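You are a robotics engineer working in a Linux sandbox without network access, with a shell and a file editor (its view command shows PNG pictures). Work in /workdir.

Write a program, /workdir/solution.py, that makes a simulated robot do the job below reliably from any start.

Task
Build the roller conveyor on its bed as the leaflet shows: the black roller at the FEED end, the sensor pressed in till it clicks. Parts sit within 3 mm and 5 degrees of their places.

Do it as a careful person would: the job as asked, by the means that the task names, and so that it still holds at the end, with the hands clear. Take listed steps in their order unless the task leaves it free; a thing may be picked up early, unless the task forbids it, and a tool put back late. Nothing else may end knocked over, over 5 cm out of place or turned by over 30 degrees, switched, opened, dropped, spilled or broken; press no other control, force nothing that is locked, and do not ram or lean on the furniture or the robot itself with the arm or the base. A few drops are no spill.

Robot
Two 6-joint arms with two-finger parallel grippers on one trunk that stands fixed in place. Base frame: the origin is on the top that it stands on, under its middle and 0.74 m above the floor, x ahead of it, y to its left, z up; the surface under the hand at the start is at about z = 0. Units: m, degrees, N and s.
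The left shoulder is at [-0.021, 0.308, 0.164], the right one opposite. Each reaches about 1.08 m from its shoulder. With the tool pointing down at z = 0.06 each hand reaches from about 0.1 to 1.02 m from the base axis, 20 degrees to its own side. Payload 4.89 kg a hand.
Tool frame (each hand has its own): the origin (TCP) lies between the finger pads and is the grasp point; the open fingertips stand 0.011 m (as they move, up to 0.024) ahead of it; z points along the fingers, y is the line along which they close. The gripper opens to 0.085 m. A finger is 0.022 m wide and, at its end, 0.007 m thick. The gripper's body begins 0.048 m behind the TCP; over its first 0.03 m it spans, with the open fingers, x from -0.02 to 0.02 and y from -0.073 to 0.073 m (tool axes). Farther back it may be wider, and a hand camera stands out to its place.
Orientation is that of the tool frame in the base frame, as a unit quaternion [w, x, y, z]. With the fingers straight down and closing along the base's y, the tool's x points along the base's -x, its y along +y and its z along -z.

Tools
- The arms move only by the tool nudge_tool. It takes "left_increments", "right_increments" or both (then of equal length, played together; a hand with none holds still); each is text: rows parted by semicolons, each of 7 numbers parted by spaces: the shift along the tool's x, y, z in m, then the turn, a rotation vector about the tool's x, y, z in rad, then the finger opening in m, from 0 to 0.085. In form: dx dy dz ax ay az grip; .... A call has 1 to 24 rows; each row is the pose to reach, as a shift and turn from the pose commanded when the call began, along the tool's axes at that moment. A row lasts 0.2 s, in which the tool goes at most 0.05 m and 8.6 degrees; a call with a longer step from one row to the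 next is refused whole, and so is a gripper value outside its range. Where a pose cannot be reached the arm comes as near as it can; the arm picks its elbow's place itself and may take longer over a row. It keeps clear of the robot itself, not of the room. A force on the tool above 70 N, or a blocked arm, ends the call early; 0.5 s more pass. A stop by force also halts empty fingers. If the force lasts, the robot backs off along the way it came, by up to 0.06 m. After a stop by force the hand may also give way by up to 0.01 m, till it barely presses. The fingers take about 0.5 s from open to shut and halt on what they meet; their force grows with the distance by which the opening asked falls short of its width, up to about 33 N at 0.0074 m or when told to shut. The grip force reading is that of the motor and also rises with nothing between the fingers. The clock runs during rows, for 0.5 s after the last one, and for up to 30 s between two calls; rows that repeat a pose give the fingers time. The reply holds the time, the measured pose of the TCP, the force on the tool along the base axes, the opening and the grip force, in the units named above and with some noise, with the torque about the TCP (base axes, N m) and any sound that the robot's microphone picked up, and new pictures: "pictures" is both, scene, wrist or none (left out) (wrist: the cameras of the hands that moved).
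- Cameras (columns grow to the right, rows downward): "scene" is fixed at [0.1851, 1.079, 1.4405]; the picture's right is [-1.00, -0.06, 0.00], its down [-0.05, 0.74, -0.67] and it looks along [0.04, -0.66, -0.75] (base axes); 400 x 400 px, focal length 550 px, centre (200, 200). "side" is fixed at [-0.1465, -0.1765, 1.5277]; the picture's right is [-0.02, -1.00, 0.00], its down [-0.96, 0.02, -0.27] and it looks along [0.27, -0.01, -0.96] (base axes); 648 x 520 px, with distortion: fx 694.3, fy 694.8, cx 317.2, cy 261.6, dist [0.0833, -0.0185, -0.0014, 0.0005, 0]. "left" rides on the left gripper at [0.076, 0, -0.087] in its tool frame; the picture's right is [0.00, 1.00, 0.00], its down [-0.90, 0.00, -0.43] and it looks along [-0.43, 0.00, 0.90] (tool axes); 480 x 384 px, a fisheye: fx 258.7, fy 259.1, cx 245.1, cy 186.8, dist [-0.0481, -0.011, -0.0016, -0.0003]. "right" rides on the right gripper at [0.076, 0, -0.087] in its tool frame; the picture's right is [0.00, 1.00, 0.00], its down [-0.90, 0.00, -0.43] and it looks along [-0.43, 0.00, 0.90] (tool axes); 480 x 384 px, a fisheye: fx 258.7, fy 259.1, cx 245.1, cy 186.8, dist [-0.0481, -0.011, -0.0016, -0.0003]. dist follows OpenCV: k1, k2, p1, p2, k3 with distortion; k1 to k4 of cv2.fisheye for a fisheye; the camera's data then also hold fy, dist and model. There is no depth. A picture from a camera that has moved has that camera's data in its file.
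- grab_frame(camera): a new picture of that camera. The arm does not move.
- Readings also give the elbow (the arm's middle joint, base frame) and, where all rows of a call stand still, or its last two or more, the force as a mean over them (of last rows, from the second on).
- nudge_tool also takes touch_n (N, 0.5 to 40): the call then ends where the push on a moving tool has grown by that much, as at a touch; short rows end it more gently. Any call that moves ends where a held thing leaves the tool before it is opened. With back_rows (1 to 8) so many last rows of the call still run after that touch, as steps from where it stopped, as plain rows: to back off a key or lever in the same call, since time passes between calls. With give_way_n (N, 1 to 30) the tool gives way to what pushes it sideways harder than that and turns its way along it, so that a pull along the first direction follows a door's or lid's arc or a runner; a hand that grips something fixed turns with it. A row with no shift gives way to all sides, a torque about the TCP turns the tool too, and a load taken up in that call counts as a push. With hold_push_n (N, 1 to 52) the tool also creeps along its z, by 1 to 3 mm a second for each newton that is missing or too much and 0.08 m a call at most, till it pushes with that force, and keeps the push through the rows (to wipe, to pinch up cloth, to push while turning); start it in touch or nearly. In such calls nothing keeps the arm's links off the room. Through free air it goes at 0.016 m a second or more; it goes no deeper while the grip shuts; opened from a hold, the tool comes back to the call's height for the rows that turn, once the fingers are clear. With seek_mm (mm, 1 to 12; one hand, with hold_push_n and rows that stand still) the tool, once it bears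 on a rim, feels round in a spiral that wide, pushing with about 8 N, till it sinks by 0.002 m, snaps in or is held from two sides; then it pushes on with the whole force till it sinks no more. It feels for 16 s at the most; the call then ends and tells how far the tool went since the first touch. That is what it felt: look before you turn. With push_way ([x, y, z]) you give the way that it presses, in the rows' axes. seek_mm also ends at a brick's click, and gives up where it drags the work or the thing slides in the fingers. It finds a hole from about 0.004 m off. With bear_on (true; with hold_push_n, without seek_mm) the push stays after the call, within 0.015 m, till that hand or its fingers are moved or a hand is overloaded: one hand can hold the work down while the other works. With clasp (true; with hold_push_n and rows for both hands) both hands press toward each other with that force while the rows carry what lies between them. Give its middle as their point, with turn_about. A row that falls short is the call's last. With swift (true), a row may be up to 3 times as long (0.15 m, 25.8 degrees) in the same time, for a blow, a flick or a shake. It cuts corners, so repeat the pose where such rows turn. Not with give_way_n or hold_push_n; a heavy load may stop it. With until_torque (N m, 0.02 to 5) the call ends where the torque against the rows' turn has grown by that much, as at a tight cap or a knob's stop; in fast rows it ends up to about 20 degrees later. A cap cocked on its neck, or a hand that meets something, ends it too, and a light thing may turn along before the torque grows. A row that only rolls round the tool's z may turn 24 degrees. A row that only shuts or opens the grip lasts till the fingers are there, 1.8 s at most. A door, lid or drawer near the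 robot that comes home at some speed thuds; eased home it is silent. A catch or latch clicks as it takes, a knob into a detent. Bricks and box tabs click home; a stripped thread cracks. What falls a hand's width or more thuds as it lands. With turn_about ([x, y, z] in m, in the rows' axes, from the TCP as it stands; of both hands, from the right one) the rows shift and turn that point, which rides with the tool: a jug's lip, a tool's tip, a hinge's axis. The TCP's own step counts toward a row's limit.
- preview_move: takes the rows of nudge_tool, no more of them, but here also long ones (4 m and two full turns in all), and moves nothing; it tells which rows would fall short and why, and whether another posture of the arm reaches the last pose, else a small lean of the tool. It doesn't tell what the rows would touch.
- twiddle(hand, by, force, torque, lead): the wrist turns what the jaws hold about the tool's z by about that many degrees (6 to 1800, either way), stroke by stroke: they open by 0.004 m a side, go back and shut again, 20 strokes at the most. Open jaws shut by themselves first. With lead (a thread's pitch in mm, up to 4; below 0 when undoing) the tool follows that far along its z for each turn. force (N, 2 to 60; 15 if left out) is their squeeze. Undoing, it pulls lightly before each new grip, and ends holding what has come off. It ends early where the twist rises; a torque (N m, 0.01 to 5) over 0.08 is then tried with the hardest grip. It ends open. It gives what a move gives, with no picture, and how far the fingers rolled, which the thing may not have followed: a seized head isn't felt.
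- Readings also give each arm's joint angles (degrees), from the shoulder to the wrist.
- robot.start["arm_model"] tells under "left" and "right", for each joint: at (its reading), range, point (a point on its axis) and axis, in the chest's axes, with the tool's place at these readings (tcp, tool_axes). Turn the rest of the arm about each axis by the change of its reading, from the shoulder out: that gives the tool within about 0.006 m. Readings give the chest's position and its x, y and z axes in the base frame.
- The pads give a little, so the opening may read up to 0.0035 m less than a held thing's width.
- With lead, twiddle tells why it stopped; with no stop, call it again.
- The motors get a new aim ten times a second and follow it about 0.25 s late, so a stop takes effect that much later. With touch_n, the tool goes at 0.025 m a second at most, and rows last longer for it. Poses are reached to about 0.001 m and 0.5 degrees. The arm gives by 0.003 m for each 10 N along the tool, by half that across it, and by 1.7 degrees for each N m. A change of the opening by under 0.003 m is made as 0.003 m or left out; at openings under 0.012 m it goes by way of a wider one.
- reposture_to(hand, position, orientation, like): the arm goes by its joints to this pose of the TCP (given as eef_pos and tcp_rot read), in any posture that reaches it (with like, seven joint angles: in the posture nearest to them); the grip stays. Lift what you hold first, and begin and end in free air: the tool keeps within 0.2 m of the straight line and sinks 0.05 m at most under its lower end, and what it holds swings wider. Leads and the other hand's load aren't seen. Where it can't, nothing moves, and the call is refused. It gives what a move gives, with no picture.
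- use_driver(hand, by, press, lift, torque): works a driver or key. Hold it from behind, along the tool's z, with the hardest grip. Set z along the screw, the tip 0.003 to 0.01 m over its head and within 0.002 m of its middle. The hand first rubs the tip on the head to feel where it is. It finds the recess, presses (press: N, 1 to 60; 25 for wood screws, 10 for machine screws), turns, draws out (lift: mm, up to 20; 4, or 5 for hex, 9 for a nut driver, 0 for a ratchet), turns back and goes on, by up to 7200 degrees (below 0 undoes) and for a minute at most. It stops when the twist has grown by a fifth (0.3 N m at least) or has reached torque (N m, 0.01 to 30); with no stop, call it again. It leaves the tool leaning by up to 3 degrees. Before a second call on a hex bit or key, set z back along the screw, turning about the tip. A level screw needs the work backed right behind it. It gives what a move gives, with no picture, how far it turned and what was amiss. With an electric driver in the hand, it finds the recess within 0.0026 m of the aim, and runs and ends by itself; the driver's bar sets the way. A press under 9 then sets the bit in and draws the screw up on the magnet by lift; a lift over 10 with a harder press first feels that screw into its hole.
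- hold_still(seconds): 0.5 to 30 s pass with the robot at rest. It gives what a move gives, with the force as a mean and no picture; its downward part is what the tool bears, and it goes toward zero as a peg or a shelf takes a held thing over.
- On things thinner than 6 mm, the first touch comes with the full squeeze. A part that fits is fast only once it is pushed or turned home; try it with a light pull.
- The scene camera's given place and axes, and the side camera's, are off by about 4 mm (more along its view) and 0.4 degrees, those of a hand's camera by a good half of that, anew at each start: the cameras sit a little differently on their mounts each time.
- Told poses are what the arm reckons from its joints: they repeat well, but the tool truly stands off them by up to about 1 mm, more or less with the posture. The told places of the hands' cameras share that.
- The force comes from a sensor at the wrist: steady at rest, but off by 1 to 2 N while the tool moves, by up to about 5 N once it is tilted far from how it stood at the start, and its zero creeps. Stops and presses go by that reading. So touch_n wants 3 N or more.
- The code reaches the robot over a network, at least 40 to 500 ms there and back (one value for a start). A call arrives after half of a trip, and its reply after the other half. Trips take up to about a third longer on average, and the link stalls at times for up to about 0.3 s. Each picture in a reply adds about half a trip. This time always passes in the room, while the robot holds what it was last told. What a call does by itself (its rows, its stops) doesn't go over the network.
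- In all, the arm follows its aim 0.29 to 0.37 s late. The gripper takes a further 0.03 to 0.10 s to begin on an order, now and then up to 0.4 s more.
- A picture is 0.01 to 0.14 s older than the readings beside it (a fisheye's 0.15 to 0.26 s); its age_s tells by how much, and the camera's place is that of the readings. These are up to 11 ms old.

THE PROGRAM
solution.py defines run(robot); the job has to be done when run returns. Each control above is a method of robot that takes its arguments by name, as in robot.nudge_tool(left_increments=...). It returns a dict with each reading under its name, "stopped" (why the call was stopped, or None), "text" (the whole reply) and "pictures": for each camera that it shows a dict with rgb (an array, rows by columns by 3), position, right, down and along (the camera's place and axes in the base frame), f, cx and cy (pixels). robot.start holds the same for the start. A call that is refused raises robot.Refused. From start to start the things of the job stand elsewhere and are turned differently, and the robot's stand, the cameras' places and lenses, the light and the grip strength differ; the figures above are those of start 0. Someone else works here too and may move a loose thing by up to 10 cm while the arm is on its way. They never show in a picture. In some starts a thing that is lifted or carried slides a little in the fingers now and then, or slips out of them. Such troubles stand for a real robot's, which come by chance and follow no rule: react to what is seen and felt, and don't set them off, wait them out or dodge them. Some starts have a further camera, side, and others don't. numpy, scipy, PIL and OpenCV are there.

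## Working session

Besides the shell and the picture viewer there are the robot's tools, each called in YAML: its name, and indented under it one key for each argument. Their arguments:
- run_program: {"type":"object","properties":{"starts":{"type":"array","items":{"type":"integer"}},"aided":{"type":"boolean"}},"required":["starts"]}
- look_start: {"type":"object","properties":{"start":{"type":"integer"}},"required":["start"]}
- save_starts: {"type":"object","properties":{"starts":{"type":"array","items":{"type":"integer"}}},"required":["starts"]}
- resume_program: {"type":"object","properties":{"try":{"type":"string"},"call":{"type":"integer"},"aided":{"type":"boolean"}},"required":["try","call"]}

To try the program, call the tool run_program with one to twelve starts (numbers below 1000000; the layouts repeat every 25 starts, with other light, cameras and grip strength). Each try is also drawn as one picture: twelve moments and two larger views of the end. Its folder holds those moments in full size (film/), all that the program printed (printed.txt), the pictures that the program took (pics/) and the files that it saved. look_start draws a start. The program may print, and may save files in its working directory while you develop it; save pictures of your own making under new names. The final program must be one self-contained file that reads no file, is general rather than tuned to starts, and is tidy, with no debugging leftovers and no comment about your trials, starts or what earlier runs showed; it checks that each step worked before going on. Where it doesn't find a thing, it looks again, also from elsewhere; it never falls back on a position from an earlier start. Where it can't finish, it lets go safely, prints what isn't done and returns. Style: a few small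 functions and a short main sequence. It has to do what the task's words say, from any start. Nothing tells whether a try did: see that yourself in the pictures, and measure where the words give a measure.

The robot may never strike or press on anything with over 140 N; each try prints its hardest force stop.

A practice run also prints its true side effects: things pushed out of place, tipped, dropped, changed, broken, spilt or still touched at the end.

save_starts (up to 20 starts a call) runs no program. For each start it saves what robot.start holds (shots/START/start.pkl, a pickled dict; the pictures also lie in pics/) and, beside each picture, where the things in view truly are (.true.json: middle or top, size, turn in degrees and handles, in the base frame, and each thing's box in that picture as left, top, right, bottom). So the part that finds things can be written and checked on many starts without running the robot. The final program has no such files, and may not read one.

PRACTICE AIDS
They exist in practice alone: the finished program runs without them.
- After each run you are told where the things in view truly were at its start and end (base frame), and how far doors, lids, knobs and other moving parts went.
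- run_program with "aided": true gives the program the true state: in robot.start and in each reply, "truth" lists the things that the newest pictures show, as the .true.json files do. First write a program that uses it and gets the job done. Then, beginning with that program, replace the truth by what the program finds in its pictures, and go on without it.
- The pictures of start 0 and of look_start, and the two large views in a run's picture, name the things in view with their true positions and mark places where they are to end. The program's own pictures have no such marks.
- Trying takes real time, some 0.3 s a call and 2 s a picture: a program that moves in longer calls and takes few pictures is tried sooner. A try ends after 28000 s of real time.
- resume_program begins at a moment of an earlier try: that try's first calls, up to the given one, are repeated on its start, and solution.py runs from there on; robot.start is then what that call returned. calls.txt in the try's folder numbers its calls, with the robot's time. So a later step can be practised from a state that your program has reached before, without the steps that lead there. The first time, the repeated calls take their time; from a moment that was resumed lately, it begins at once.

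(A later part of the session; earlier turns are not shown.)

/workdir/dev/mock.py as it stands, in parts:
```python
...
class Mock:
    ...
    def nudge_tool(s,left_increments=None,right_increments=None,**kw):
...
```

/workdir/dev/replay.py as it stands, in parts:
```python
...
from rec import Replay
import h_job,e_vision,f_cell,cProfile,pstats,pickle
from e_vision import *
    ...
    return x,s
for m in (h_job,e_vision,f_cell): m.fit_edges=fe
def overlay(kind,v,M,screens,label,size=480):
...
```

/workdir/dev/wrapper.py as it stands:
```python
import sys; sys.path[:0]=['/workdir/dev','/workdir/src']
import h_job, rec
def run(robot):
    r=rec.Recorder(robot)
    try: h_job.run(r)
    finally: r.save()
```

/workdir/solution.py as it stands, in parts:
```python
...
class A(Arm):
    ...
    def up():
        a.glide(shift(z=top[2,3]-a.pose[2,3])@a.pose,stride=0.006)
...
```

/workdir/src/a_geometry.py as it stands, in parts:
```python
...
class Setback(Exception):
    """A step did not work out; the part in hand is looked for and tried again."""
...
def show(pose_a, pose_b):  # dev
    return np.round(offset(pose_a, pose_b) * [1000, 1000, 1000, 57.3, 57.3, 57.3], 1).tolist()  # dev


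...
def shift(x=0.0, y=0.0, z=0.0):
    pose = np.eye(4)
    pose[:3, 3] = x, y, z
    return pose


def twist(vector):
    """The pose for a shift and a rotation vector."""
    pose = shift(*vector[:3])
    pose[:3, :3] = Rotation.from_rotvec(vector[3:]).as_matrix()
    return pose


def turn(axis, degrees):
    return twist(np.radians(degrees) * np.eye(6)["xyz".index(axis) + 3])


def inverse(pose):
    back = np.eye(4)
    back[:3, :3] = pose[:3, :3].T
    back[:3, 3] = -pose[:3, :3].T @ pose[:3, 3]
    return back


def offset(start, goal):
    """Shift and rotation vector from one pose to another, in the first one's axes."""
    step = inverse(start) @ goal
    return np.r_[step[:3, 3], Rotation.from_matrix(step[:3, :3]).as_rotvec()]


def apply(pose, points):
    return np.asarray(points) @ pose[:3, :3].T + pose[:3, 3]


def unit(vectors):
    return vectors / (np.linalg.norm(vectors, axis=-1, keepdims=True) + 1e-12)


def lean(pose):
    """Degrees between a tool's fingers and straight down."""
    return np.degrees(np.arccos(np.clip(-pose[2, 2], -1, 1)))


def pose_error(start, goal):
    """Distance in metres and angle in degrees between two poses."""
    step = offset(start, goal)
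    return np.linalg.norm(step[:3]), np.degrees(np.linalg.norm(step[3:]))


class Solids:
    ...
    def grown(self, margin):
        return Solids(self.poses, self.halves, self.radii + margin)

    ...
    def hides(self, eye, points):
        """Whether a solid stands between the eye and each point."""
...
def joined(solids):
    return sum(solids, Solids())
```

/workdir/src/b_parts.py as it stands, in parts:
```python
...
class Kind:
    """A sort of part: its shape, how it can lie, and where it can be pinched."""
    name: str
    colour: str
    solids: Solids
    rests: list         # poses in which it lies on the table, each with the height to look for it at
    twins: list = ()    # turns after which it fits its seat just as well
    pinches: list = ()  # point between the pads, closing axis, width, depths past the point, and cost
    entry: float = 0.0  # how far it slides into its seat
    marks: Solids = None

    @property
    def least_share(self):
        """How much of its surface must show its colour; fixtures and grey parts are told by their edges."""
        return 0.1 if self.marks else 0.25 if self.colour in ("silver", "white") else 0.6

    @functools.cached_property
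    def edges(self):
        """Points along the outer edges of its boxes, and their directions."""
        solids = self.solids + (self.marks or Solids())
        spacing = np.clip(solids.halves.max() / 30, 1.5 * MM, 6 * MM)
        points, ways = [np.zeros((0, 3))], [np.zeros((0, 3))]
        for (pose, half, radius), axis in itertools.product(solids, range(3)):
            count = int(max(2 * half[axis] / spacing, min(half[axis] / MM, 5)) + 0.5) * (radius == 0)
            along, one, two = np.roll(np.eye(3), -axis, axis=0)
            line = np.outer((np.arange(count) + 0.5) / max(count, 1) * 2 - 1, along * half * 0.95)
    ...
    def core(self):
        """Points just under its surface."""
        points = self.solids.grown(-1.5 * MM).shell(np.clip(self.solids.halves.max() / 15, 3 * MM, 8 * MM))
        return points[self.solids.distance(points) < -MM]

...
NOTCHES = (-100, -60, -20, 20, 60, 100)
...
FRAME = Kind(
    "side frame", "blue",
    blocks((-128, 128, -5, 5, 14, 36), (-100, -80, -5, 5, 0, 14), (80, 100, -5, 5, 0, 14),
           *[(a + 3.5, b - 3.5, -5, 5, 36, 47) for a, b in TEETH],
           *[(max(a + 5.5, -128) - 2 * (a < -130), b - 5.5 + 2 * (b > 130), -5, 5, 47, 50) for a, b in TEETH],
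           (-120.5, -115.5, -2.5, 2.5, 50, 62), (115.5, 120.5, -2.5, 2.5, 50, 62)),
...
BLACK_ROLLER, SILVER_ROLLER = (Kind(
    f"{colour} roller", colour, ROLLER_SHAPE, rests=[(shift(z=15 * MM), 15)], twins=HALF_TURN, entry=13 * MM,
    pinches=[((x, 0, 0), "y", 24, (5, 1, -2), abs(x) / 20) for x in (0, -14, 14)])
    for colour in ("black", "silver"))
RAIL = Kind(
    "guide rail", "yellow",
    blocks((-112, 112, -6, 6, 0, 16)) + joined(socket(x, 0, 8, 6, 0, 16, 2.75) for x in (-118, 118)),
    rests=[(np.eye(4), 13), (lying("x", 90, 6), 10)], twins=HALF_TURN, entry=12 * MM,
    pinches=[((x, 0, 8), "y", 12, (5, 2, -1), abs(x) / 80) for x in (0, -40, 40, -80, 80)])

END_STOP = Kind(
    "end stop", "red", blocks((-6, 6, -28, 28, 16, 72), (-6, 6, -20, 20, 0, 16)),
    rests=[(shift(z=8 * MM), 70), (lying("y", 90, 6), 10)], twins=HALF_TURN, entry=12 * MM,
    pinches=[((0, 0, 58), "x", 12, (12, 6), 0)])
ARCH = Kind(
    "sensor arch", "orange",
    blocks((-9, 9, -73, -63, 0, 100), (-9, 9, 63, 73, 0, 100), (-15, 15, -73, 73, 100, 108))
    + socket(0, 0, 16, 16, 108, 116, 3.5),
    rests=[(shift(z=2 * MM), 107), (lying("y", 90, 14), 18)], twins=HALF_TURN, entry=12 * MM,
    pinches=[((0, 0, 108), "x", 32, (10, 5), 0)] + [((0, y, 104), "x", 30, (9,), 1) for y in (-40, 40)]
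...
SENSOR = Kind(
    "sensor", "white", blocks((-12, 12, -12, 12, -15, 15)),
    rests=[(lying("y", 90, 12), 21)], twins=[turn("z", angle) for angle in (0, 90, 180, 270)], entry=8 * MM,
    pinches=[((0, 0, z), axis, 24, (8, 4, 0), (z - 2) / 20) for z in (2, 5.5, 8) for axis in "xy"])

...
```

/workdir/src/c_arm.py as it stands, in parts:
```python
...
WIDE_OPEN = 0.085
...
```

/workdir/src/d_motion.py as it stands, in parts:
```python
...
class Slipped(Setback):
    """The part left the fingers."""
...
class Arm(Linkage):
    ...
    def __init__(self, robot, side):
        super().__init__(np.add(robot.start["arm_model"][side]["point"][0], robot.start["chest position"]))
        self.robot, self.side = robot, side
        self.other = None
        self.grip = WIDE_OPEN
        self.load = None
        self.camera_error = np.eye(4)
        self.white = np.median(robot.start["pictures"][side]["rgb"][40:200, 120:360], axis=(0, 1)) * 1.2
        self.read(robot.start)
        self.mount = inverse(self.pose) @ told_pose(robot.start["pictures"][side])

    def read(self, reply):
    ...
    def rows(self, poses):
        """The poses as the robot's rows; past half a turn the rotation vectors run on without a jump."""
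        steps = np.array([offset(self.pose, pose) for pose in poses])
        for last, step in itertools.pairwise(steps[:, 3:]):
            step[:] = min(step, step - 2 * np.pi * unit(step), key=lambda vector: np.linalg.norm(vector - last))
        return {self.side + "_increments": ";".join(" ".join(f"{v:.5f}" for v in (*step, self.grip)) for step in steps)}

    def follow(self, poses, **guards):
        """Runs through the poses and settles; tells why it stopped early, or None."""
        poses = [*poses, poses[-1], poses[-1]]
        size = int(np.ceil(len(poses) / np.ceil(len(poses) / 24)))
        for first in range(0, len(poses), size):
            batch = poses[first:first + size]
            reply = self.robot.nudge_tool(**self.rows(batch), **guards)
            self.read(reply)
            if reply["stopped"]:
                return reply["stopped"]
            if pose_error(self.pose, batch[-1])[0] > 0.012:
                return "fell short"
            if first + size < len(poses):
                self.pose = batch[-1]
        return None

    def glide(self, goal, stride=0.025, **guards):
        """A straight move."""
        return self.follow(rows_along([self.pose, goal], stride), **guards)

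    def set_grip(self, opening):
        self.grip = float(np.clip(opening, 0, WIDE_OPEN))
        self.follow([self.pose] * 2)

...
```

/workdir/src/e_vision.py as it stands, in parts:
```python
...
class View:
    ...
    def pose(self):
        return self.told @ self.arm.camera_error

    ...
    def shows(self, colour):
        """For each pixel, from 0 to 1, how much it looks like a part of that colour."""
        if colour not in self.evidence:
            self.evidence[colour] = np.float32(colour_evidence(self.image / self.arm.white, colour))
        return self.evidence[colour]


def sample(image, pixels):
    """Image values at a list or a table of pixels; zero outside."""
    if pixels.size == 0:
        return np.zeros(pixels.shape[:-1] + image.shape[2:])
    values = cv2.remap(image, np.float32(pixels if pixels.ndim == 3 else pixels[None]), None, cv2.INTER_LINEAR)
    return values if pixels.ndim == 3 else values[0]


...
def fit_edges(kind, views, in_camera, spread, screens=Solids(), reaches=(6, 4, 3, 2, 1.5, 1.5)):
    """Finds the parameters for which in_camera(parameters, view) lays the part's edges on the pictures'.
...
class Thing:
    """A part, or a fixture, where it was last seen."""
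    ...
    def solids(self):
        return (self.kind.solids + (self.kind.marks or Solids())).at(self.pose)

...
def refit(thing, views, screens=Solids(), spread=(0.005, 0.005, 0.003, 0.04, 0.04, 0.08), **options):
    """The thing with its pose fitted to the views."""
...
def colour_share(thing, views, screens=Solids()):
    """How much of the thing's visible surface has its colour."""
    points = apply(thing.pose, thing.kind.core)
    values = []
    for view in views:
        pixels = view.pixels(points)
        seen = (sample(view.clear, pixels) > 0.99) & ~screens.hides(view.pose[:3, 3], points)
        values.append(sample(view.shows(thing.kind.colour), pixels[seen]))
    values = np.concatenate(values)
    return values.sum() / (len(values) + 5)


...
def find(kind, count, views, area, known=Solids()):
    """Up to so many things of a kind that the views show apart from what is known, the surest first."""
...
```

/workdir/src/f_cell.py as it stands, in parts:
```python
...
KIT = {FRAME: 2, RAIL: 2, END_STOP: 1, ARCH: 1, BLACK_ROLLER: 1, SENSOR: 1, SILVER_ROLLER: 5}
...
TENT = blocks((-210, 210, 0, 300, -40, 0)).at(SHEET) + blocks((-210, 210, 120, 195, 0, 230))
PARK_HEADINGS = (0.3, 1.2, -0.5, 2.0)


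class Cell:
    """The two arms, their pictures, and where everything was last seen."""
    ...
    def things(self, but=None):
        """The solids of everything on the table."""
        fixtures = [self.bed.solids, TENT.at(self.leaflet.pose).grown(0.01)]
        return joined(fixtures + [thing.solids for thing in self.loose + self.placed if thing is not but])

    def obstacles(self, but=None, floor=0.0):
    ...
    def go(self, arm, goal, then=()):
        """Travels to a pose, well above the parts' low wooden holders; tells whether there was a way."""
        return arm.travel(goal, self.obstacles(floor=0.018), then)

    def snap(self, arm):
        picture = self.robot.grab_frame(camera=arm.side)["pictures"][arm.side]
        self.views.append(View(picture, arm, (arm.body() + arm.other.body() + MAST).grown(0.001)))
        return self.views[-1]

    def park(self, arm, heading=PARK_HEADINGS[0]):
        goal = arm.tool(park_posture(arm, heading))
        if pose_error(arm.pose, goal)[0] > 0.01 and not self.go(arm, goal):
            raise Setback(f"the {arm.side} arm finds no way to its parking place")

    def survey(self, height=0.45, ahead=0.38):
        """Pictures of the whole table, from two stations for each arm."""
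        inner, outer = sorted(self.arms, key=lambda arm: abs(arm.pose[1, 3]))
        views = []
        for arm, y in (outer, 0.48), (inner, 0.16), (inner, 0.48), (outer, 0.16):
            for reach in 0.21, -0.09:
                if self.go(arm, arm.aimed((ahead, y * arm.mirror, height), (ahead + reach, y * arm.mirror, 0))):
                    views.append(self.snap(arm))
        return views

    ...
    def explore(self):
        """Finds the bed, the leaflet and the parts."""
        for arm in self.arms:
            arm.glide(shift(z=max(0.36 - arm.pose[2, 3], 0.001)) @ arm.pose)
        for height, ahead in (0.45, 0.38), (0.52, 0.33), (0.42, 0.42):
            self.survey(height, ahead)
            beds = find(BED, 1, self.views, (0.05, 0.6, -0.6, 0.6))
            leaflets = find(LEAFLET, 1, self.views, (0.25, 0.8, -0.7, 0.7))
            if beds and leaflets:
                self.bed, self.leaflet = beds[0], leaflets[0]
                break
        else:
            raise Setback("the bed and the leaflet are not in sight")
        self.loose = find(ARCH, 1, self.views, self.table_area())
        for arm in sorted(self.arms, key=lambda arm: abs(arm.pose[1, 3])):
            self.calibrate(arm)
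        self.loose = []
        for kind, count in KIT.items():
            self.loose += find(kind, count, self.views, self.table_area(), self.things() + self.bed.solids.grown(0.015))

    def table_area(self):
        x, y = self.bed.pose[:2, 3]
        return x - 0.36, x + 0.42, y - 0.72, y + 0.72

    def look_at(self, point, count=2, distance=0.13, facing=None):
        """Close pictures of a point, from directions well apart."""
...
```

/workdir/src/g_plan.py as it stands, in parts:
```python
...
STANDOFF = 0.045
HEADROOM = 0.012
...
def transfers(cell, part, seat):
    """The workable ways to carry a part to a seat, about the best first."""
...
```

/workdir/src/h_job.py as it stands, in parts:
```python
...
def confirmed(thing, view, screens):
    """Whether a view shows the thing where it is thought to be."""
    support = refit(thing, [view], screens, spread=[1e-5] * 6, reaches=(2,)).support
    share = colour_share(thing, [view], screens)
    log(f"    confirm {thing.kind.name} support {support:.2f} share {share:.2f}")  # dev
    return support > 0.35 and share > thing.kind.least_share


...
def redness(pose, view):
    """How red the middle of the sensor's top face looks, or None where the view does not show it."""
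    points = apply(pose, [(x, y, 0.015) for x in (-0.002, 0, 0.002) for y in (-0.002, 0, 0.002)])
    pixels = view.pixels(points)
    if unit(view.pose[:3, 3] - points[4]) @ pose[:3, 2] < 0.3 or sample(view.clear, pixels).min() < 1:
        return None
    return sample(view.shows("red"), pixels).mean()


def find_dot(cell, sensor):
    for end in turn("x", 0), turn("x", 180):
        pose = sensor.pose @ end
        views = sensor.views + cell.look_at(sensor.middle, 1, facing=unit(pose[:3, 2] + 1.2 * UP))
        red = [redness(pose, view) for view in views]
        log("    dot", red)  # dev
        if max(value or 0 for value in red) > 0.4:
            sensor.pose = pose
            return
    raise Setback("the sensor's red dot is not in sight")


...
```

```bash
cd /workdir; cp dev/wrapper.py solution.py
python3 - <<'E'
import re
p='/workdir/src/b_parts.py'; s=open(p).read()
s=s.replace('''    marks: Solids = None

    @property
    def least_share''','''    marks: Solids = None
    lookalikes: list = ()  # turns about its middle after which it looks much the same from afar

    @property
    def length(self):
        return np.ptp(self.core, axis=0).max()

    @property
    def least_share''')
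s=s.replace('''    pinches=[((x, 0, 8), "y", 12, (5, 2, -1), abs(x) / 80) for x in (0, -40, 40, -80, 80)])''','''    pinches=[((x, 0, 8), "y", 12, (5, 2, -1), abs(x) / 80) for x in (0, -40, 40, -80, 80)],
    lookalikes=[turn("x", 90)])''')
s=s.replace('''for z in (2, 5.5, 8) for axis in "xy"])''','''for z in (2, 5.5, 8) for axis in "xy"],
    lookalikes=[turn("x", 90), turn("y", 90)])''')
open(p,'w').write(s)

p='/workdir/src/d_motion.py'; s=open(p).read()
s=s.replace('''            reply = self.robot.nudge_tool(**self.rows(batch), **guards)
            self.read(reply)
            if reply["stopped"]:
                return reply["stopped"]
''','''            stopped = self.nudge(batch, **guards)
            if stopped:
                return stopped
''')
s=s.replace('''    def follow(self, poses, **guards):''','''    def nudge(self, poses, **guards):
        """One call of the robot; tells why it stopped early, or None."""
        reply = self.robot.nudge_tool(**self.rows(poses), **guards)
        self.read(reply)
        if reply["stopped"] and "as was asked" not in reply["stopped"]:  # dev
            log("    STOP", self.side, reply["stopped"][:200], self.pose[:3, 3], self.opening)  # dev
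        if "sound" in self.text or "heard" in self.text:  # dev
            log("    SOUND", [line for line in self.text.split("\\n") if "sound" in line or "heard" in line])  # dev
        if self.load and self.opening < self.held - 0.004:
            raise Slipped(f"the {self.load.kind.name} slipped out of the fingers")
        return reply["stopped"]

    def follow(self, poses, **guards):''')
s=s.replace('''        self.load = None
        self.camera_error''','''        self.load, self.held = None, 0.0
        self.camera_error''')
s=s.replace('''    def set_grip(self, opening):''','''    def press(self, force, **guards):
        """Bears straight down with a force."""
        return self.nudge([self.pose] * 3, hold_push_n=force, push_way=(-self.pose[2, :3]).tolist(), **guards)

    def set_grip(self, opening):''')
open(p,'w').write(s)
E
cat > src/h_find.py <<'E'
from g_plan import *


# ---------------------------------------------------------------- finding a loose part

def around(point, reach):
    return point[0] - reach, point[0] + reach, point[1] - reach, point[1] + reach


def confirmed(thing, view, screens):
    """Whether a view shows the thing where it is thought to be."""
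    support = refit(thing, [view], screens, spread=[1e-5] * 6, reaches=(2,)).support
    share = colour_share(thing, [view], screens)
    log(f"    confirm {thing.kind.name} support {support:.2f} share {share:.2f}")  # dev
    return support > 0.35 and share > thing.kind.least_share


def best_lookalike(part, screens):
    """The part in that one of its similar poses which its pictures bear out best."""
    middle = shift(*part.kind.core.mean(0))
    fits = [refit(Thing(part.kind, part.pose @ middle @ twin @ inverse(middle)), part.views, screens,
                  spread=(0.005, 0.005, 0.003, 0.04, 0.04, 0.3), reaches=(10, 8, 6, 4, 3, 2, 1.5, 1.5))
            for twin in part.kind.lookalikes]
    log("    lookalikes", [round(float(fit.support), 2) for fit in [part, *fits]])  # dev
    return max([part, *fits], key=lambda fit: fit.support)


def look_round(cell, kind, spot, distance):
    """The part of a kind that lies nearest to a spot, in new pictures from that distance; or None."""
    views = cell.look_at(spot, distance=distance)
    found = find(kind, 2, views, around(spot, 0.2 + distance / 3), cell.things()) if views else []
    log("    look", kind.name, np.round(spot, 3), round(distance, 2), len(views),  # dev
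        [(np.round(part.middle, 4).tolist(), round(float(part.support), 2)) for part in found])  # dev
    return min(found, key=lambda part: np.linalg.norm(part.middle - spot), default=None)


def inspect(cell, kind, spot):
    """Measures the part at a spot from close by; if it is not there, follows it up. None if it is gone."""
    near = 0.11 + kind.length / 3
    for _ in range(3):
        part = look_round(cell, kind, spot, near)
        if part and np.linalg.norm(part.middle - spot) < 0.045:
            return best_lookalike(part, cell.things())
        part = part or look_round(cell, kind, spot, 0.33)
        if part is None:
            return None
        spot = part.middle
    return None


def redness(pose, view):
    """How red the middle of the sensor's top face looks, or None where the view does not show it."""
    points = apply(pose, [(x, y, 0.015) for x in (-0.002, 0, 0.002) for y in (-0.002, 0, 0.002)])
    pixels = view.pixels(points)
    if unit(view.pose[:3, 3] - points[4]) @ pose[:3, 2] < 0.3 or sample(view.clear, pixels).min() < 1:
        return None
    return sample(view.shows("red"), pixels).mean()


def find_dot(cell, sensor):
    """Turns the sensor's pose so that its z axis points to the end with the red dot."""
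    ends, reds = [sensor.pose, sensor.pose @ turn("x", 180)], []
    for end in ends:
        if end[2, 2] > -0.5 and all(redness(end, view) is None for view in sensor.views):
            sensor.views = sensor.views + cell.look_at(sensor.middle, 1, facing=unit(end[:3, 2] + 1.2 * UP))
        seen = [red for red in (redness(end, view) for view in sensor.views) if red is not None]
        reds.append(max(seen, default=0.2))
        log("    dot", seen)  # dev
        if reds[-1] > 0.4:
            break
    if max(reds) < 0.15 or min(reds) == max(reds) == 0.2:
        raise Setback("the sensor's red dot is not in sight")
    sensor.pose = ends[np.argmax(reds)]


def loose_parts(cell, kind):
    """The loose parts of a kind, each freshly measured; when none is known, the table is searched anew."""
    for station in None, *STATIONS[1:]:
        if station:
            views = cell.survey(*station)
            cell.loose += find(kind, KIT[kind], views, cell.table_area(), cell.things())
        for guess in [part for part in cell.loose if part.kind is kind]:
            part = cell.replace(guess, lambda: inspect(cell, kind, guess.middle))
            if part:
                if kind is SENSOR:
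                    find_dot(cell, part)
                yield part
        if any(part.kind is kind for part in cell.loose):
            return
E
cat > src/i_hands.py <<'E'
from h_find import *


# ---------------------------------------------------------------- picking and seating

def measure_load(arm, view):
    """Fits the part in the fingers to a view from the same hand, allowing for a slide."""
    load, pads = arm.load, shift(z=0.012)

    def fit(slide, spread, reaches):
        rest = twist(slide) @ inverse(pads) @ load.pose
        state, support = fit_edges(
            load.kind, [view], lambda state, view: inverse(view.pose) @ arm.pose @ pads @ twist(state) @ rest,
            spread, reaches=reaches)
        return Thing(load.kind, pads @ twist(state) @ rest, support)

    best = fit(np.zeros(6), (0.0005, 0.0003, 0.0005, 0.005, 0.01, 0.005), (4, 3, 2, 1.5))
    first = best.support  # dev
    wide = fit(np.zeros(6), (0.003, 0.0005, 0.002, 0.01, 0.05, 0.015), (10, 8, 6, 4, 3, 2, 1.5, 1.5))
    if wide.support > best.support + 0.05:
        best = wide
    log("    in hand", show(np.eye(4), inverse(pads) @ best.pose @ inverse(load.pose) @ pads),  # dev
        f"support {first:.2f} {wide.support:.2f}")  # dev
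    arm.load = best


def pick(cell, part, transfer):
    """From above the part: checks that it is still there, grips it and lifts it."""
    arm, view, screens = transfer.arm, cell.snap(transfer.arm), cell.things(but=part)
    seen = refit(part, [view, *part.views], screens, spread=(0.003, 0.003, 0.002, 0.03, 0.03, 0.04))
    log("    hover", show(part.pose, seen.pose), f"support {seen.support:.2f}")  # dev
    if not confirmed(seen, view, screens):
        raise Setback(f"the {part.kind.name} is no longer where it was seen")
    part.pose = seen.pose
    grasp = part.pose @ transfer.grasp
    arm.glide(grasp @ shift(z=-0.03), touch_n=6)
    arm.glide(grasp, stride=0.005, touch_n=6)
    log("    down", show(grasp, arm.pose), arm.force)  # dev
    if offset(arm.pose, grasp)[2] < 0.003:
        arm.set_grip(0)
    log("    grip", arm.opening, show(grasp, arm.pose), arm.force)  # dev
    if not transfer.width - 0.004 < arm.opening < transfer.width + 0.002:
        let_go(arm, transfer.opening)
        raise Setback(f"the fingers did not get hold of the {part.kind.name}")
    cell.loose.remove(part)
    arm.load, arm.held = Thing(part.kind, inverse(transfer.grasp)), arm.opening
    arm.glide(shift(z=part.kind.entry + HEADROOM + 0.006) @ grasp, stride=0.008)
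    measure_load(arm, cell.snap(arm))


def let_go(arm, opening):
    arm.load = None
    arm.set_grip(opening)
    arm.glide(arm.pose @ shift(z=-STANDOFF), stride=0.015)


def lower(arm, goal):
    """Lowers the load into its seat, feeling round if it bears on a rim; tells whether it got there."""
    arm.glide(shift(z=arm.load.kind.entry + 0.004) @ goal, touch_n=6)
    arm.glide(shift(z=-0.003) @ goal, stride=0.002, touch_n=6)
    log("    lowered", np.round((arm.pose[:3, 3] - goal[:3, 3]) * 1000, 1), arm.force)  # dev
    if arm.pose[2, 3] > goal[2, 3] + 0.002:
        arm.press(30 if arm.load.kind is SENSOR else 10, seek_mm=4)
        log("    sought", np.round((arm.pose[:3, 3] - goal[:3, 3]) * 1000, 1), arm.force)  # dev
    return arm.pose[2, 3] < goal[2, 3] + 0.004


def realign(cell, step, view, screens):
    """Corrects the bed with all that stands on it, and then the step's own supports, from a view."""
    spread = (0.0015, 0.0015, 0.0008, 0.004, 0.004, 0.005)
    bed = refit(cell.bed, [view], cell.things(but=cell.bed) + screens, spread, reaches=(4, 3, 2, 1.5))
    log("    bed", show(cell.bed.pose, bed.pose), f"{bed.support:.2f}")  # dev
    if bed.support > 0.5:
        for thing in *cell.placed, cell.bed:
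            thing.pose = bed.pose @ inverse(cell.bed.pose) @ thing.pose
    for support in [cell.placed[index] for index in step.on]:
        seen = refit(support, [view], cell.things(but=support) + screens, np.divide(spread, 2), reaches=(3, 2, 1.5))
        log("    support", support.kind.name, show(support.pose, seen.pose), f"{seen.support:.2f}")  # dev
        if seen.support > 0.5:
            support.pose = seen.pose


def seat_load(cell, step, arm, twin):
    """Carries the load to its seat and sets it in; gives the opening at which to let go of it."""
    kind, rise = step.kind, step.kind.entry + HEADROOM
    for _ in range(5):
        goal = step.seat(cell) @ twin @ inverse(arm.load.pose)
        if not cell.go(arm, shift(z=rise) @ goal, then=[goal]):
            break
        view = cell.snap(arm)
        measure_load(arm, view)
        realign(cell, step, view, arm.load.solids.at(arm.pose))
        aim, goal = goal, step.seat(cell) @ twin @ inverse(arm.load.pose)
        distance, angle = pose_error(aim, goal)
        if distance < 0.005 and angle < 3:
            if lower(arm, goal):
                return
            arm.glide(shift(z=goal[2, 3] + rise - arm.pose[2, 3]) @ arm.pose, stride=0.006)
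    raise Setback(f"the {kind.name} does not go into its seat")


def check_seated(cell, step, arm, twin):
    """Looks at a part that was let go of; it counts as placed only if it is seen in its seat."""
    part = Thing(step.kind, step.seat(cell) @ twin)
    for look in (lambda: [cell.snap(arm)]), (lambda: cell.look_at(part.middle, distance=0.18)):
        seen = refit(part, look(), cell.things(), spread=(0.0015, 0.0015, 0.001, 0.01, 0.01, 0.01))
        log("    placed", show(part.pose, seen.pose), f"support {seen.support:.2f}")  # dev
        distance, angle = pose_error(part.pose, seen.pose)
        if seen.support > 0.5 and distance < 0.003 and angle < 4:
            cell.placed.append(seen)
            return
    cell.loose.insert(0, part)
    raise Setback(f"the {step.kind.name} is not in its seat")
E
cat > src/j_job.py <<'E'
from i_hands import *


# ---------------------------------------------------------------- the job

@dataclass
class Step:
    """A part and its seat: a place on the bed, or on the parts that some earlier steps set."""
    kind: Kind
    place: np.ndarray
    on: tuple = ()

    def seat(self, cell):
        drifts = [cell.placed[index].middle - Thing(STEPS[index].kind, cell.bed.pose @ STEPS[index].place).middle
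                  for index in self.on]
        return shift(*np.mean(drifts or [np.zeros(3)], axis=0)) @ cell.bed.pose @ self.place


STEPS = ([Step(FRAME, shift(0, y, 0.012)) for y in (0.04, -0.04)]
         + [Step(BLACK_ROLLER if x == NOTCHES[0] else SILVER_ROLLER, shift(x * MM, 0, 0.051) @ turn("z", 90), (0, 1))
            for x in NOTCHES]
         + [Step(RAIL, shift(0, y, 0.062), (index,)) for index, y in enumerate((0.04, -0.04))]
         + [Step(END_STOP, shift(0.145, 0, 0.012)), Step(ARCH, shift(0.04, 0, 0.012)),
            Step(SENSOR, shift(0.04, 0, 0.135), (11,))])


def install(cell, step):
    """One attempt to bring a part to its seat."""
    for part in loose_parts(cell, step.kind):
        for transfer in itertools.islice(transfers(cell, part, step.seat(cell)), 8):
            arm, grasp = transfer.arm, part.pose @ transfer.grasp
            log(f"  {arm.side} lean {lean(grasp):.0f}/{lean(step.seat(cell) @ transfer.twin @ transfer.grasp):.0f}",  # dev
                transfer.opening, transfer.release, transfer.park, np.round(transfer.grasp[:3, 3], 3))  # dev
            cell.park(arm.other, transfer.park)
            arm.set_grip(transfer.opening)
            if cell.go(arm, grasp @ shift(z=-STANDOFF), then=[grasp]):
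                pick(cell, part, transfer)
                seat_load(cell, step, arm, transfer.twin)
                let_go(arm, transfer.release)
                return check_seated(cell, step, arm, transfer.twin)
    raise Setback(f"no {step.kind.name} can be taken to its seat")


def recover(cell):
    for arm in cell.arms:
        if arm.load and arm.opening < arm.held - 0.004:
            x, y, _ = apply(arm.pose, arm.load.middle)
            cell.loose.insert(0, Thing(arm.load.kind, shift(x, y) @ arm.load.kind.rests[-1][0]))
            arm.load = None
            arm.set_grip(WIDE_OPEN)


def run(robot):
    cell = Cell(robot)
    cell.explore()
    log([(t.kind.name, np.round(t.middle, 3).tolist(), round(float(t.support), 2)) for t in cell.loose])  # dev
    for step in STEPS:
        for _ in range(4):
            log(step.kind.name)  # dev
            try:
                install(cell, step)
                break
            except Setback as setback:
                print("SETBACK", setback)
                recover(cell)
                if any(arm.load for arm in cell.arms):
                    return
        else:
            return
    for arm in cell.arms:
        cell.park(arm)
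    print("ALL DONE")
E
rm src/h_job.py
python3 - <<'E'
p='/workdir/src/f_cell.py'; s=open(p).read()
s=s.replace('''PARK_HEADINGS = (0.3, 1.2, -0.5, 2.0)
''','''PARK_HEADINGS = (0.3, 1.2, -0.5, 2.0)
STATIONS = (0.45, 0.38), (0.52, 0.33), (0.42, 0.42)
''')
s=s.replace("for height, ahead in (0.45, 0.38), (0.52, 0.33), (0.42, 0.42):\n            self.survey(height, ahead)","for station in STATIONS:\n            self.survey(*station)")
s=s.replace("def survey(self, height=0.45, ahead=0.38):","def survey(self, height, ahead):")
s=s.replace('''        fixtures = [self.bed.solids, TENT.at(self.leaflet.pose).grown(0.01)]
        return joined(fixtures + [thing.solids for thing in self.loose + self.placed if thing is not but])
''','''        return TENT.at(self.leaflet.pose).grown(0.01) + joined(
            thing.solids for thing in [self.bed, *self.loose, *self.placed] if thing is not but)
''')
open(p,'w').write(s)
p='/workdir/src/h_find.py'; s=open(p).read()
s=s.replace('''            part = cell.replace(guess, lambda: inspect(cell, kind, guess.middle))
            if part:
                if kind''','''            part = inspect(cell, guess)
            cell.loose.remove(guess)
            if part:
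                cell.loose.insert(0, part)
                if kind''')
s=s.replace('''def look_round(cell, kind, spot, distance):
    """The part of a kind that lies nearest to a spot, in new pictures from that distance; or None."""
    views = cell.look_at(spot, distance=distance)
    found = find(kind, 2, views, around(spot, 0.2 + distance / 3), cell.things()) if views else []
    log("    look", kind.name, np.round(spot, 3), round(distance, 2), len(views),  # dev
        [(np.round(part.middle, 4).tolist(), round(float(part.support), 2)) for part in found])  # dev
    return min(found, key=lambda part: np.linalg.norm(part.middle - spot), default=None)


def inspect(cell, kind, spot):
    """Measures the part at a spot from close by; if it is not there, follows it up. None if it is gone."""
    near = 0.11 + kind.length / 3
    for _ in range(3):
        part = look_round(cell, kind, spot, near)
        if part and np.linalg.norm(part.middle - spot) < 0.045:
            return best_lookalike(part, cell.things())
        part = part or look_round(cell, kind, spot, 0.33)
        if part is None:
            return None
        spot = part.middle
    return None
''','''def look_round(cell, guess, distance):
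    """The part that lies nearest to a guess, in new pictures from that distance; or None."""
    spot = guess.middle
    views = cell.look_at(spot, distance=distance)
    found = find(guess.kind, 2, views, around(spot, 0.2 + distance / 3), cell.things(but=guess)) if views else []
    log("    look", guess.kind.name, np.round(spot, 3), round(distance, 2), len(views),  # dev
        [(np.round(part.middle, 4).tolist(), round(float(part.support), 2)) for part in found])  # dev
    return min(found, key=lambda part: np.linalg.norm(part.middle - spot), default=None)


def inspect(cell, guess):
    """Measures a part from close by, and follows it up if it has moved. None if it is gone."""
    for _ in range(3):
        part = look_round(cell, guess, 0.11 + guess.kind.length / 3)
        if part and np.linalg.norm(part.middle - guess.middle) < 0.045:
            return best_lookalike(part, cell.things(but=guess))
        part = part or look_round(cell, guess, 0.33)
        if part is None:
            return None
        guess.pose = part.pose
    return None
''')
open(p,'w').write(s)
for p in ('/workdir/dev/wrapper.py','/workdir/solution.py'):
    s=open(p).read().replace('h_job','j_job'); open(p,'w').write(s)
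p='/workdir/dev/replay.py'; s=open(p).read()
s=s.replace("import h_job,e_vision,f_cell,","import j_job,i_hands,h_find,e_vision,f_cell,").replace("(h_job,e_vision,f_cell)","(i_hands,h_find,e_vision,f_cell)").replace("h_job.run","j_job.run")
open(p,'w').write(s)
E
python3 -c "
import sys; sys.path[:0]=['src']
import j_job"; cat solution.py
```

```text
import sys; sys.path[:0]=['/workdir/dev','/workdir/src']
import j_job, rec
def run(robot):
    r=rec.Recorder(robot)
    try: j_job.run(r)
    finally: r.save()
```

run_program:
  starts: [17,0]

```text
start 17: the program crashed; ended at 145 s after 87 calls; force stops 0; side effects: none; picture: runs/015_start17/film.png
truly, at the start (base frame, m): side frame middle [0.39, -0.297, 0.039], turned -79.0 degrees; guide rail middle [0.151, -0.238, 0.008], turned 137.0 degrees; side frame middle [0.442, -0.287, 0.039], turned -79.0 degrees; guide rail middle [0.292, -0.283, 0.008], turned -100.0 degrees; drive roller middle [0.233, 0.387, 0.018], turned -89.0 degrees; roller middle [0.234, 0.347, 0.018], turned -89.0 degrees; roller middle [0.234, 0.307, 0.018], turned -89.0 degrees; roller middle [0.323, 0.561, 0.012], turned -45.0 degrees; roller middle [0.232, 0.467, 0.018], turned -89.0 degrees; roller middle [0.232, 0.427, 0.018], turned -89.0 degrees; sensor arch middle [0.584, 0.365, 0.058], turned 82.0 degrees; end stop middle [0.445, 0.13, 0.044], turned 2.0 degrees; counting sensor middle [0.471, 0.274, 0.012], turned 134.0 degrees; leaflet middle [0.604, 0.024, 0.133], turned -91.0 degrees; frame rack middle [0.416, -0.292, 0.009], turned -79.0 degrees; slotted block middle [0.445, 0.13, 0.009], turned 2.0 degrees
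truly, at the end (base frame, m): side frame middle [0.39, -0.297, 0.039], turned -79.0 degrees; guide rail middle [0.151, -0.238, 0.008], turned 137.0 degrees; side frame middle [0.35, 0.05, 0.043], turned 90.0 degrees; guide rail middle [0.292, -0.283, 0.008], turned -100.0 degrees; drive roller middle [0.233, 0.387, 0.018], turned -89.0 degrees; roller middle [0.234, 0.347, 0.018], turned -89.0 degrees; roller middle [0.234, 0.307, 0.018], turned -89.0 degrees; roller middle [0.323, 0.561, 0.012], turned -45.0 degrees; roller middle [0.232, 0.467, 0.018], turned -89.0 degrees; roller middle [0.232, 0.427, 0.018], turned -89.0 degrees; sensor arch middle [0.584, 0.365, 0.058], turned 82.0 degrees; end stop middle [0.445, 0.13, 0.044], turned 2.0 degrees; counting sensor middle [0.471, 0.274, 0.012], turned 134.0 degrees; frame rack middle [0.416, -0.292, 0.009], turned -79.0 degrees; arch stand middle [0.41, 0.415, 0.009], turned 0.0 degrees; conveyor bed middle [0.31, 0.05, 0.012], turned -90.0 degrees
8, 0.018], 0.84), ('sensor', [0.47, 0.276, 0.012], 0.9), ('silver roller', [0.234, 0.308, 0.018], 0.85), ('silver roller', [0.231, 0.468, 0.019], 0.73), ('silver roller', [0.234, 0.347, 0.02], 0.74), ('silver roller', [0.232, 0.428, 0.018], 0.71), ('silver roller', [0.321, 0.562, 0.012], 0.46)]
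side frame
    look side frame [ 0.443 -0.286  0.04 ] 0.19 2 [([0.4421, -0.2868, 0.0423], 0.71)]
    lookalikes [0.71]
  right lean 0/0 0.032 0.032 0.3 [-0.     0.     0.047]
    hover [-0.0, -0.0, 0.5, 0.1, -0.4, -0.0] support 0.72
    confirm side frame support 0.79 share 0.99
    down [-0.6, 0.1, -0.1, -0.1, -0.0, 0.1] [0.  0.  0.3]
    grip 0.01 [-0.6, 0.2, -0.2, -0.1, -0.1, 0.1] [-0.2 -0.3  1. ]
    in hand [-0.2, -0.1, 0.1, -0.0, 0.0, -0.1] support 0.79 0.73
    in hand [0.4, 0.3, 0.2, 0.1, 0.0, 0.3] support 0.75 0.68
    bed [0.1, -0.1, 0.7, 0.0, -0.1, -0.0] 0.71
    lowered [0.3 0.3 9.7] [-0.6 -0.2 -1. ]
    STOP right stopped in row 3 (right hand): it sank and bears again, or is held from two sides; the commanded pose is now the measured one [0.3489 0.0511 0.0601] 0.01
    sought [-0.6  1.1  0.9] [-0.3  0.6  0.3]
    placed [-0.9, -0.0, -0.1, -0.0, -0.1, 0.2] support 0.90
side frame
Traceback (most recent call last):
  File "solution.py", line 5, in run
    try: j_job.run(r)
         ~~~~~~~~~^^^
  File "/workdir/src/j_job.py", line 61, in run
    install(cell, step)
    ~~~~~~~^^^^^^^^^^^^
  File "/workdir/src/j_job.py", line 29, in install
    for part in loose_parts(cell, step.kind):
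                ~~~~~~~~~~~^^^^^^^^^^^^^^^^^
  File "/workdir/src/h_find.py", line 83, in loose_parts
    part = inspect(cell, guess)
  File "/workdir/src/h_find.py", line 41, in inspect
    part = look_round(cell, guess, 0.11 + guess.kind.length / 3)
  File "/workdir/src/h_find.py", line 32, in look_round
    found = find(guess.kind, 2, views, around(spot, 0.2 + distance / 3), cell.things(but=guess)) if views else []
            ~~~~^^^^^^^^^^^^^^^^^^^^^^^^^^^^^^^^^^^^^^^^^^^^^^^^^^^^^^^^^^^^^^^^^^^^^^^^^^^^^^^^
  File "/workdir/src/e_vision.py", line 233, in find
    share = colour_share(thing, thing.views, known)
  File "/workdir/src/e_vision.py", line 214, in colour_share
    values = np.concatenate(values)
ValueError: need at least one array to concatenate

start 0: the program crashed; ended at 139 s after 88 calls; force stops 0; side effects: none; picture: runs/015_start0/film.png
truly, at the start (base frame, m): side frame middle [0.405, -0.608, 0.039], turned -99.0 degrees; guide rail middle [0.046, -0.587, 0.008], turned -51.0 degrees; side frame middle [0.459, -0.616, 0.039], turned -99.0 degrees; guide rail middle [0.305, -0.56, 0.008], turned -91.0 degrees; drive roller middle [0.232, 0.045, 0.018], turned -87.0 degrees; roller middle [0.234, 0.006, 0.018], turned -87.0 degrees; roller middle [0.236, -0.034, 0.018], turned -87.0 degrees; roller middle [0.295, 0.286, 0.012], turned -31.0 degrees; roller middle [0.147, 0.126, 0.015], turned 103.0 degrees; roller middle [0.23, 0.085, 0.018], turned -87.0 degrees; sensor arch middle [0.38, 0.229, 0.062], turned 12.0 degrees; end stop middle [0.454, -0.132, 0.044], turned -34.0 degrees; counting sensor middle [0.367, -0.03, 0.012], turned 36.0 degrees; leaflet middle [0.618, -0.165, 0.133], turned -88.0 degrees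; slotted block middle [0.454, -0.132, 0.009], turned -34.0 degrees; frame rack middle [0.432, -0.612, 0.009], turned -99.0 degrees
truly, at the end (base frame, m): side frame middle [0.405, -0.608, 0.039], turned -99.0 degrees; guide rail middle [0.046, -0.587, 0.008], turned -51.0 degrees; side frame middle [0.35, -0.25, 0.043], turned 90.0 degrees; guide rail middle [0.305, -0.56, 0.008], turned -91.0 degrees; drive roller middle [0.232, 0.045, 0.018], turned -87.0 degrees; roller middle [0.234, 0.006, 0.018], turned -87.0 degrees; roller middle [0.236, -0.034, 0.018], turned -87.0 degrees; roller middle [0.295, 0.286, 0.012], turned -31.0 degrees; roller middle [0.147, 0.126, 0.015], turned 103.0 degrees; roller middle [0.23, 0.085, 0.018], turned -87.0 degrees; sensor arch middle [0.38, 0.229, 0.062], turned 12.0 degrees; end stop middle [0.454, -0.132, 0.044], turned -34.0 degrees; counting sensor middle [0.367, -0.03, 0.012], turned 36.0 degrees; frame rack middle [0.432, -0.612, 0.009], turned -99.0 degrees; conveyor bed middle [0.31, -0.25, 0.012], turned -90.0 degrees
, 0.82), ('side frame', [0.404, -0.615, 0.039], 0.71), ('guide rail', [0.044, -0.588, 0.009], 0.82), ('guide rail', [0.304, -0.558, 0.01], 0.84), ('end stop', [0.453, -0.132, 0.045], 0.82), ('sensor arch', [0.379, 0.229, 0.086], 0.8), ('black roller', [0.231, 0.045, 0.019], 0.8), ('sensor', [0.366, -0.03, 0.012], 0.85), ('silver roller', [0.235, -0.034, 0.019], 0.91), ('silver roller', [0.23, 0.084, 0.02], 0.73), ('silver roller', [0.234, 0.005, 0.02], 0.79), ('silver roller', [0.293, 0.287, 0.014], 0.45)]
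side frame
    look side frame [ 0.457 -0.616  0.041] 0.19 2 [([0.4576, -0.6156, 0.0421], 0.84)]
    lookalikes [0.84]
  right lean 1/0 0.032 0.032 0.3 [-0.     0.     0.047]
    hover [-0.2, 0.0, 0.5, 0.0, -0.0, 0.0] support 0.84
    confirm side frame support 0.85 share 0.99
    down [0.8, -0.5, -0.5, 0.1, 0.0, 0.1] [0.  0.1 0.5]
    grip 0.0099 [0.8, -0.5, -0.7, 0.1, 0.0, 0.1] [-0.1  0.3  0.6]
    in hand [-1.0, -0.1, -0.1, -0.0, 0.7, -0.2] support 0.72 0.87
    in hand [0.4, 0.7, -0.1, 0.3, 0.1, 0.5] support 0.42 0.87
    bed [-0.4, -0.8, 1.1, -0.1, -0.1, -0.1] 0.82
    lowered [ 0.8 -0.1  0.5] [0.  0.4 1.2]
    placed [0.1, 0.4, -0.2, -0.0, -0.2, 0.1] support 0.98
side frame
Traceback (most recent call last):
  File "solution.py", line 5, in run
    try: j_job.run(r)
         ~~~~~~~~~^^^
  File "/workdir/src/j_job.py", line 61, in run
    install(cell, step)
    ~~~~~~~^^^^^^^^^^^^
  File "/workdir/src/j_job.py", line 29, in install
    for part in loose_parts(cell, step.kind):
                ~~~~~~~~~~~^^^^^^^^^^^^^^^^^
  File "/workdir/src/h_find.py", line 83, in loose_parts
    part = inspect(cell, guess)
  File "/workdir/src/h_find.py", line 41, in inspect
    part = look_round(cell, guess, 0.11 + guess.kind.length / 3)
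  File "/workdir/src/h_find.py", line 32, in look_round
    found = find(guess.kind, 2, views, around(spot, 0.2 + distance / 3), cell.things(but=guess)) if views else []
            ~~~~^^^^^^^^^^^^^^^^^^^^^^^^^^^^^^^^^^^^^^^^^^^^^^^^^^^^^^^^^^^^^^^^^^^^^^^^^^^^^^^^
  File "/workdir/src/e_vision.py", line 233, in find
    share = colour_share(thing, thing.views, known)
  File "/workdir/src/e_vision.py", line 214, in colour_share
    values = np.concatenate(values)
ValueError: need at least one array to concatenate
```

```bash
cd /workdir; python3 - <<'E'
p='/workdir/src/e_vision.py'; s=open(p).read()
s=s.replace('''    values = []
    for view in views:
        pixels = view.pixels(points)
        seen = (sample(view.clear, pixels) > 0.99) & ~screens.hides(view.pose[:3, 3], points)
        values.append(sample(view.shows(thing.kind.colour), pixels[seen]))
    values = np.concatenate(values)
    return values.sum() / (len(values) + 5)''','''    values = []
    for view in views:
        pixels = view.pixels(points)
        seen = (sample(view.clear, pixels) > 0.99) & ~screens.hides(view.pose[:3, 3], points)
        values.extend(sample(view.shows(thing.kind.colour), pixels[seen]))
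    return np.sum(values) / (len(values) + 5)''')
open(p,'w').write(s)
p='/workdir/src/i_hands.py'; s=open(p).read()
s=s.replace('''    arm.load, arm.held = Thing(part.kind, inverse(transfer.grasp)), arm.opening
''','''    miss = offset(arm.pose, grasp)
    arm.load, arm.held = Thing(part.kind, shift(miss[0], 0, miss[2]) @ inverse(transfer.grasp)), arm.opening
''')
open(p,'w').write(s)
E
```

```text
(no output)
```

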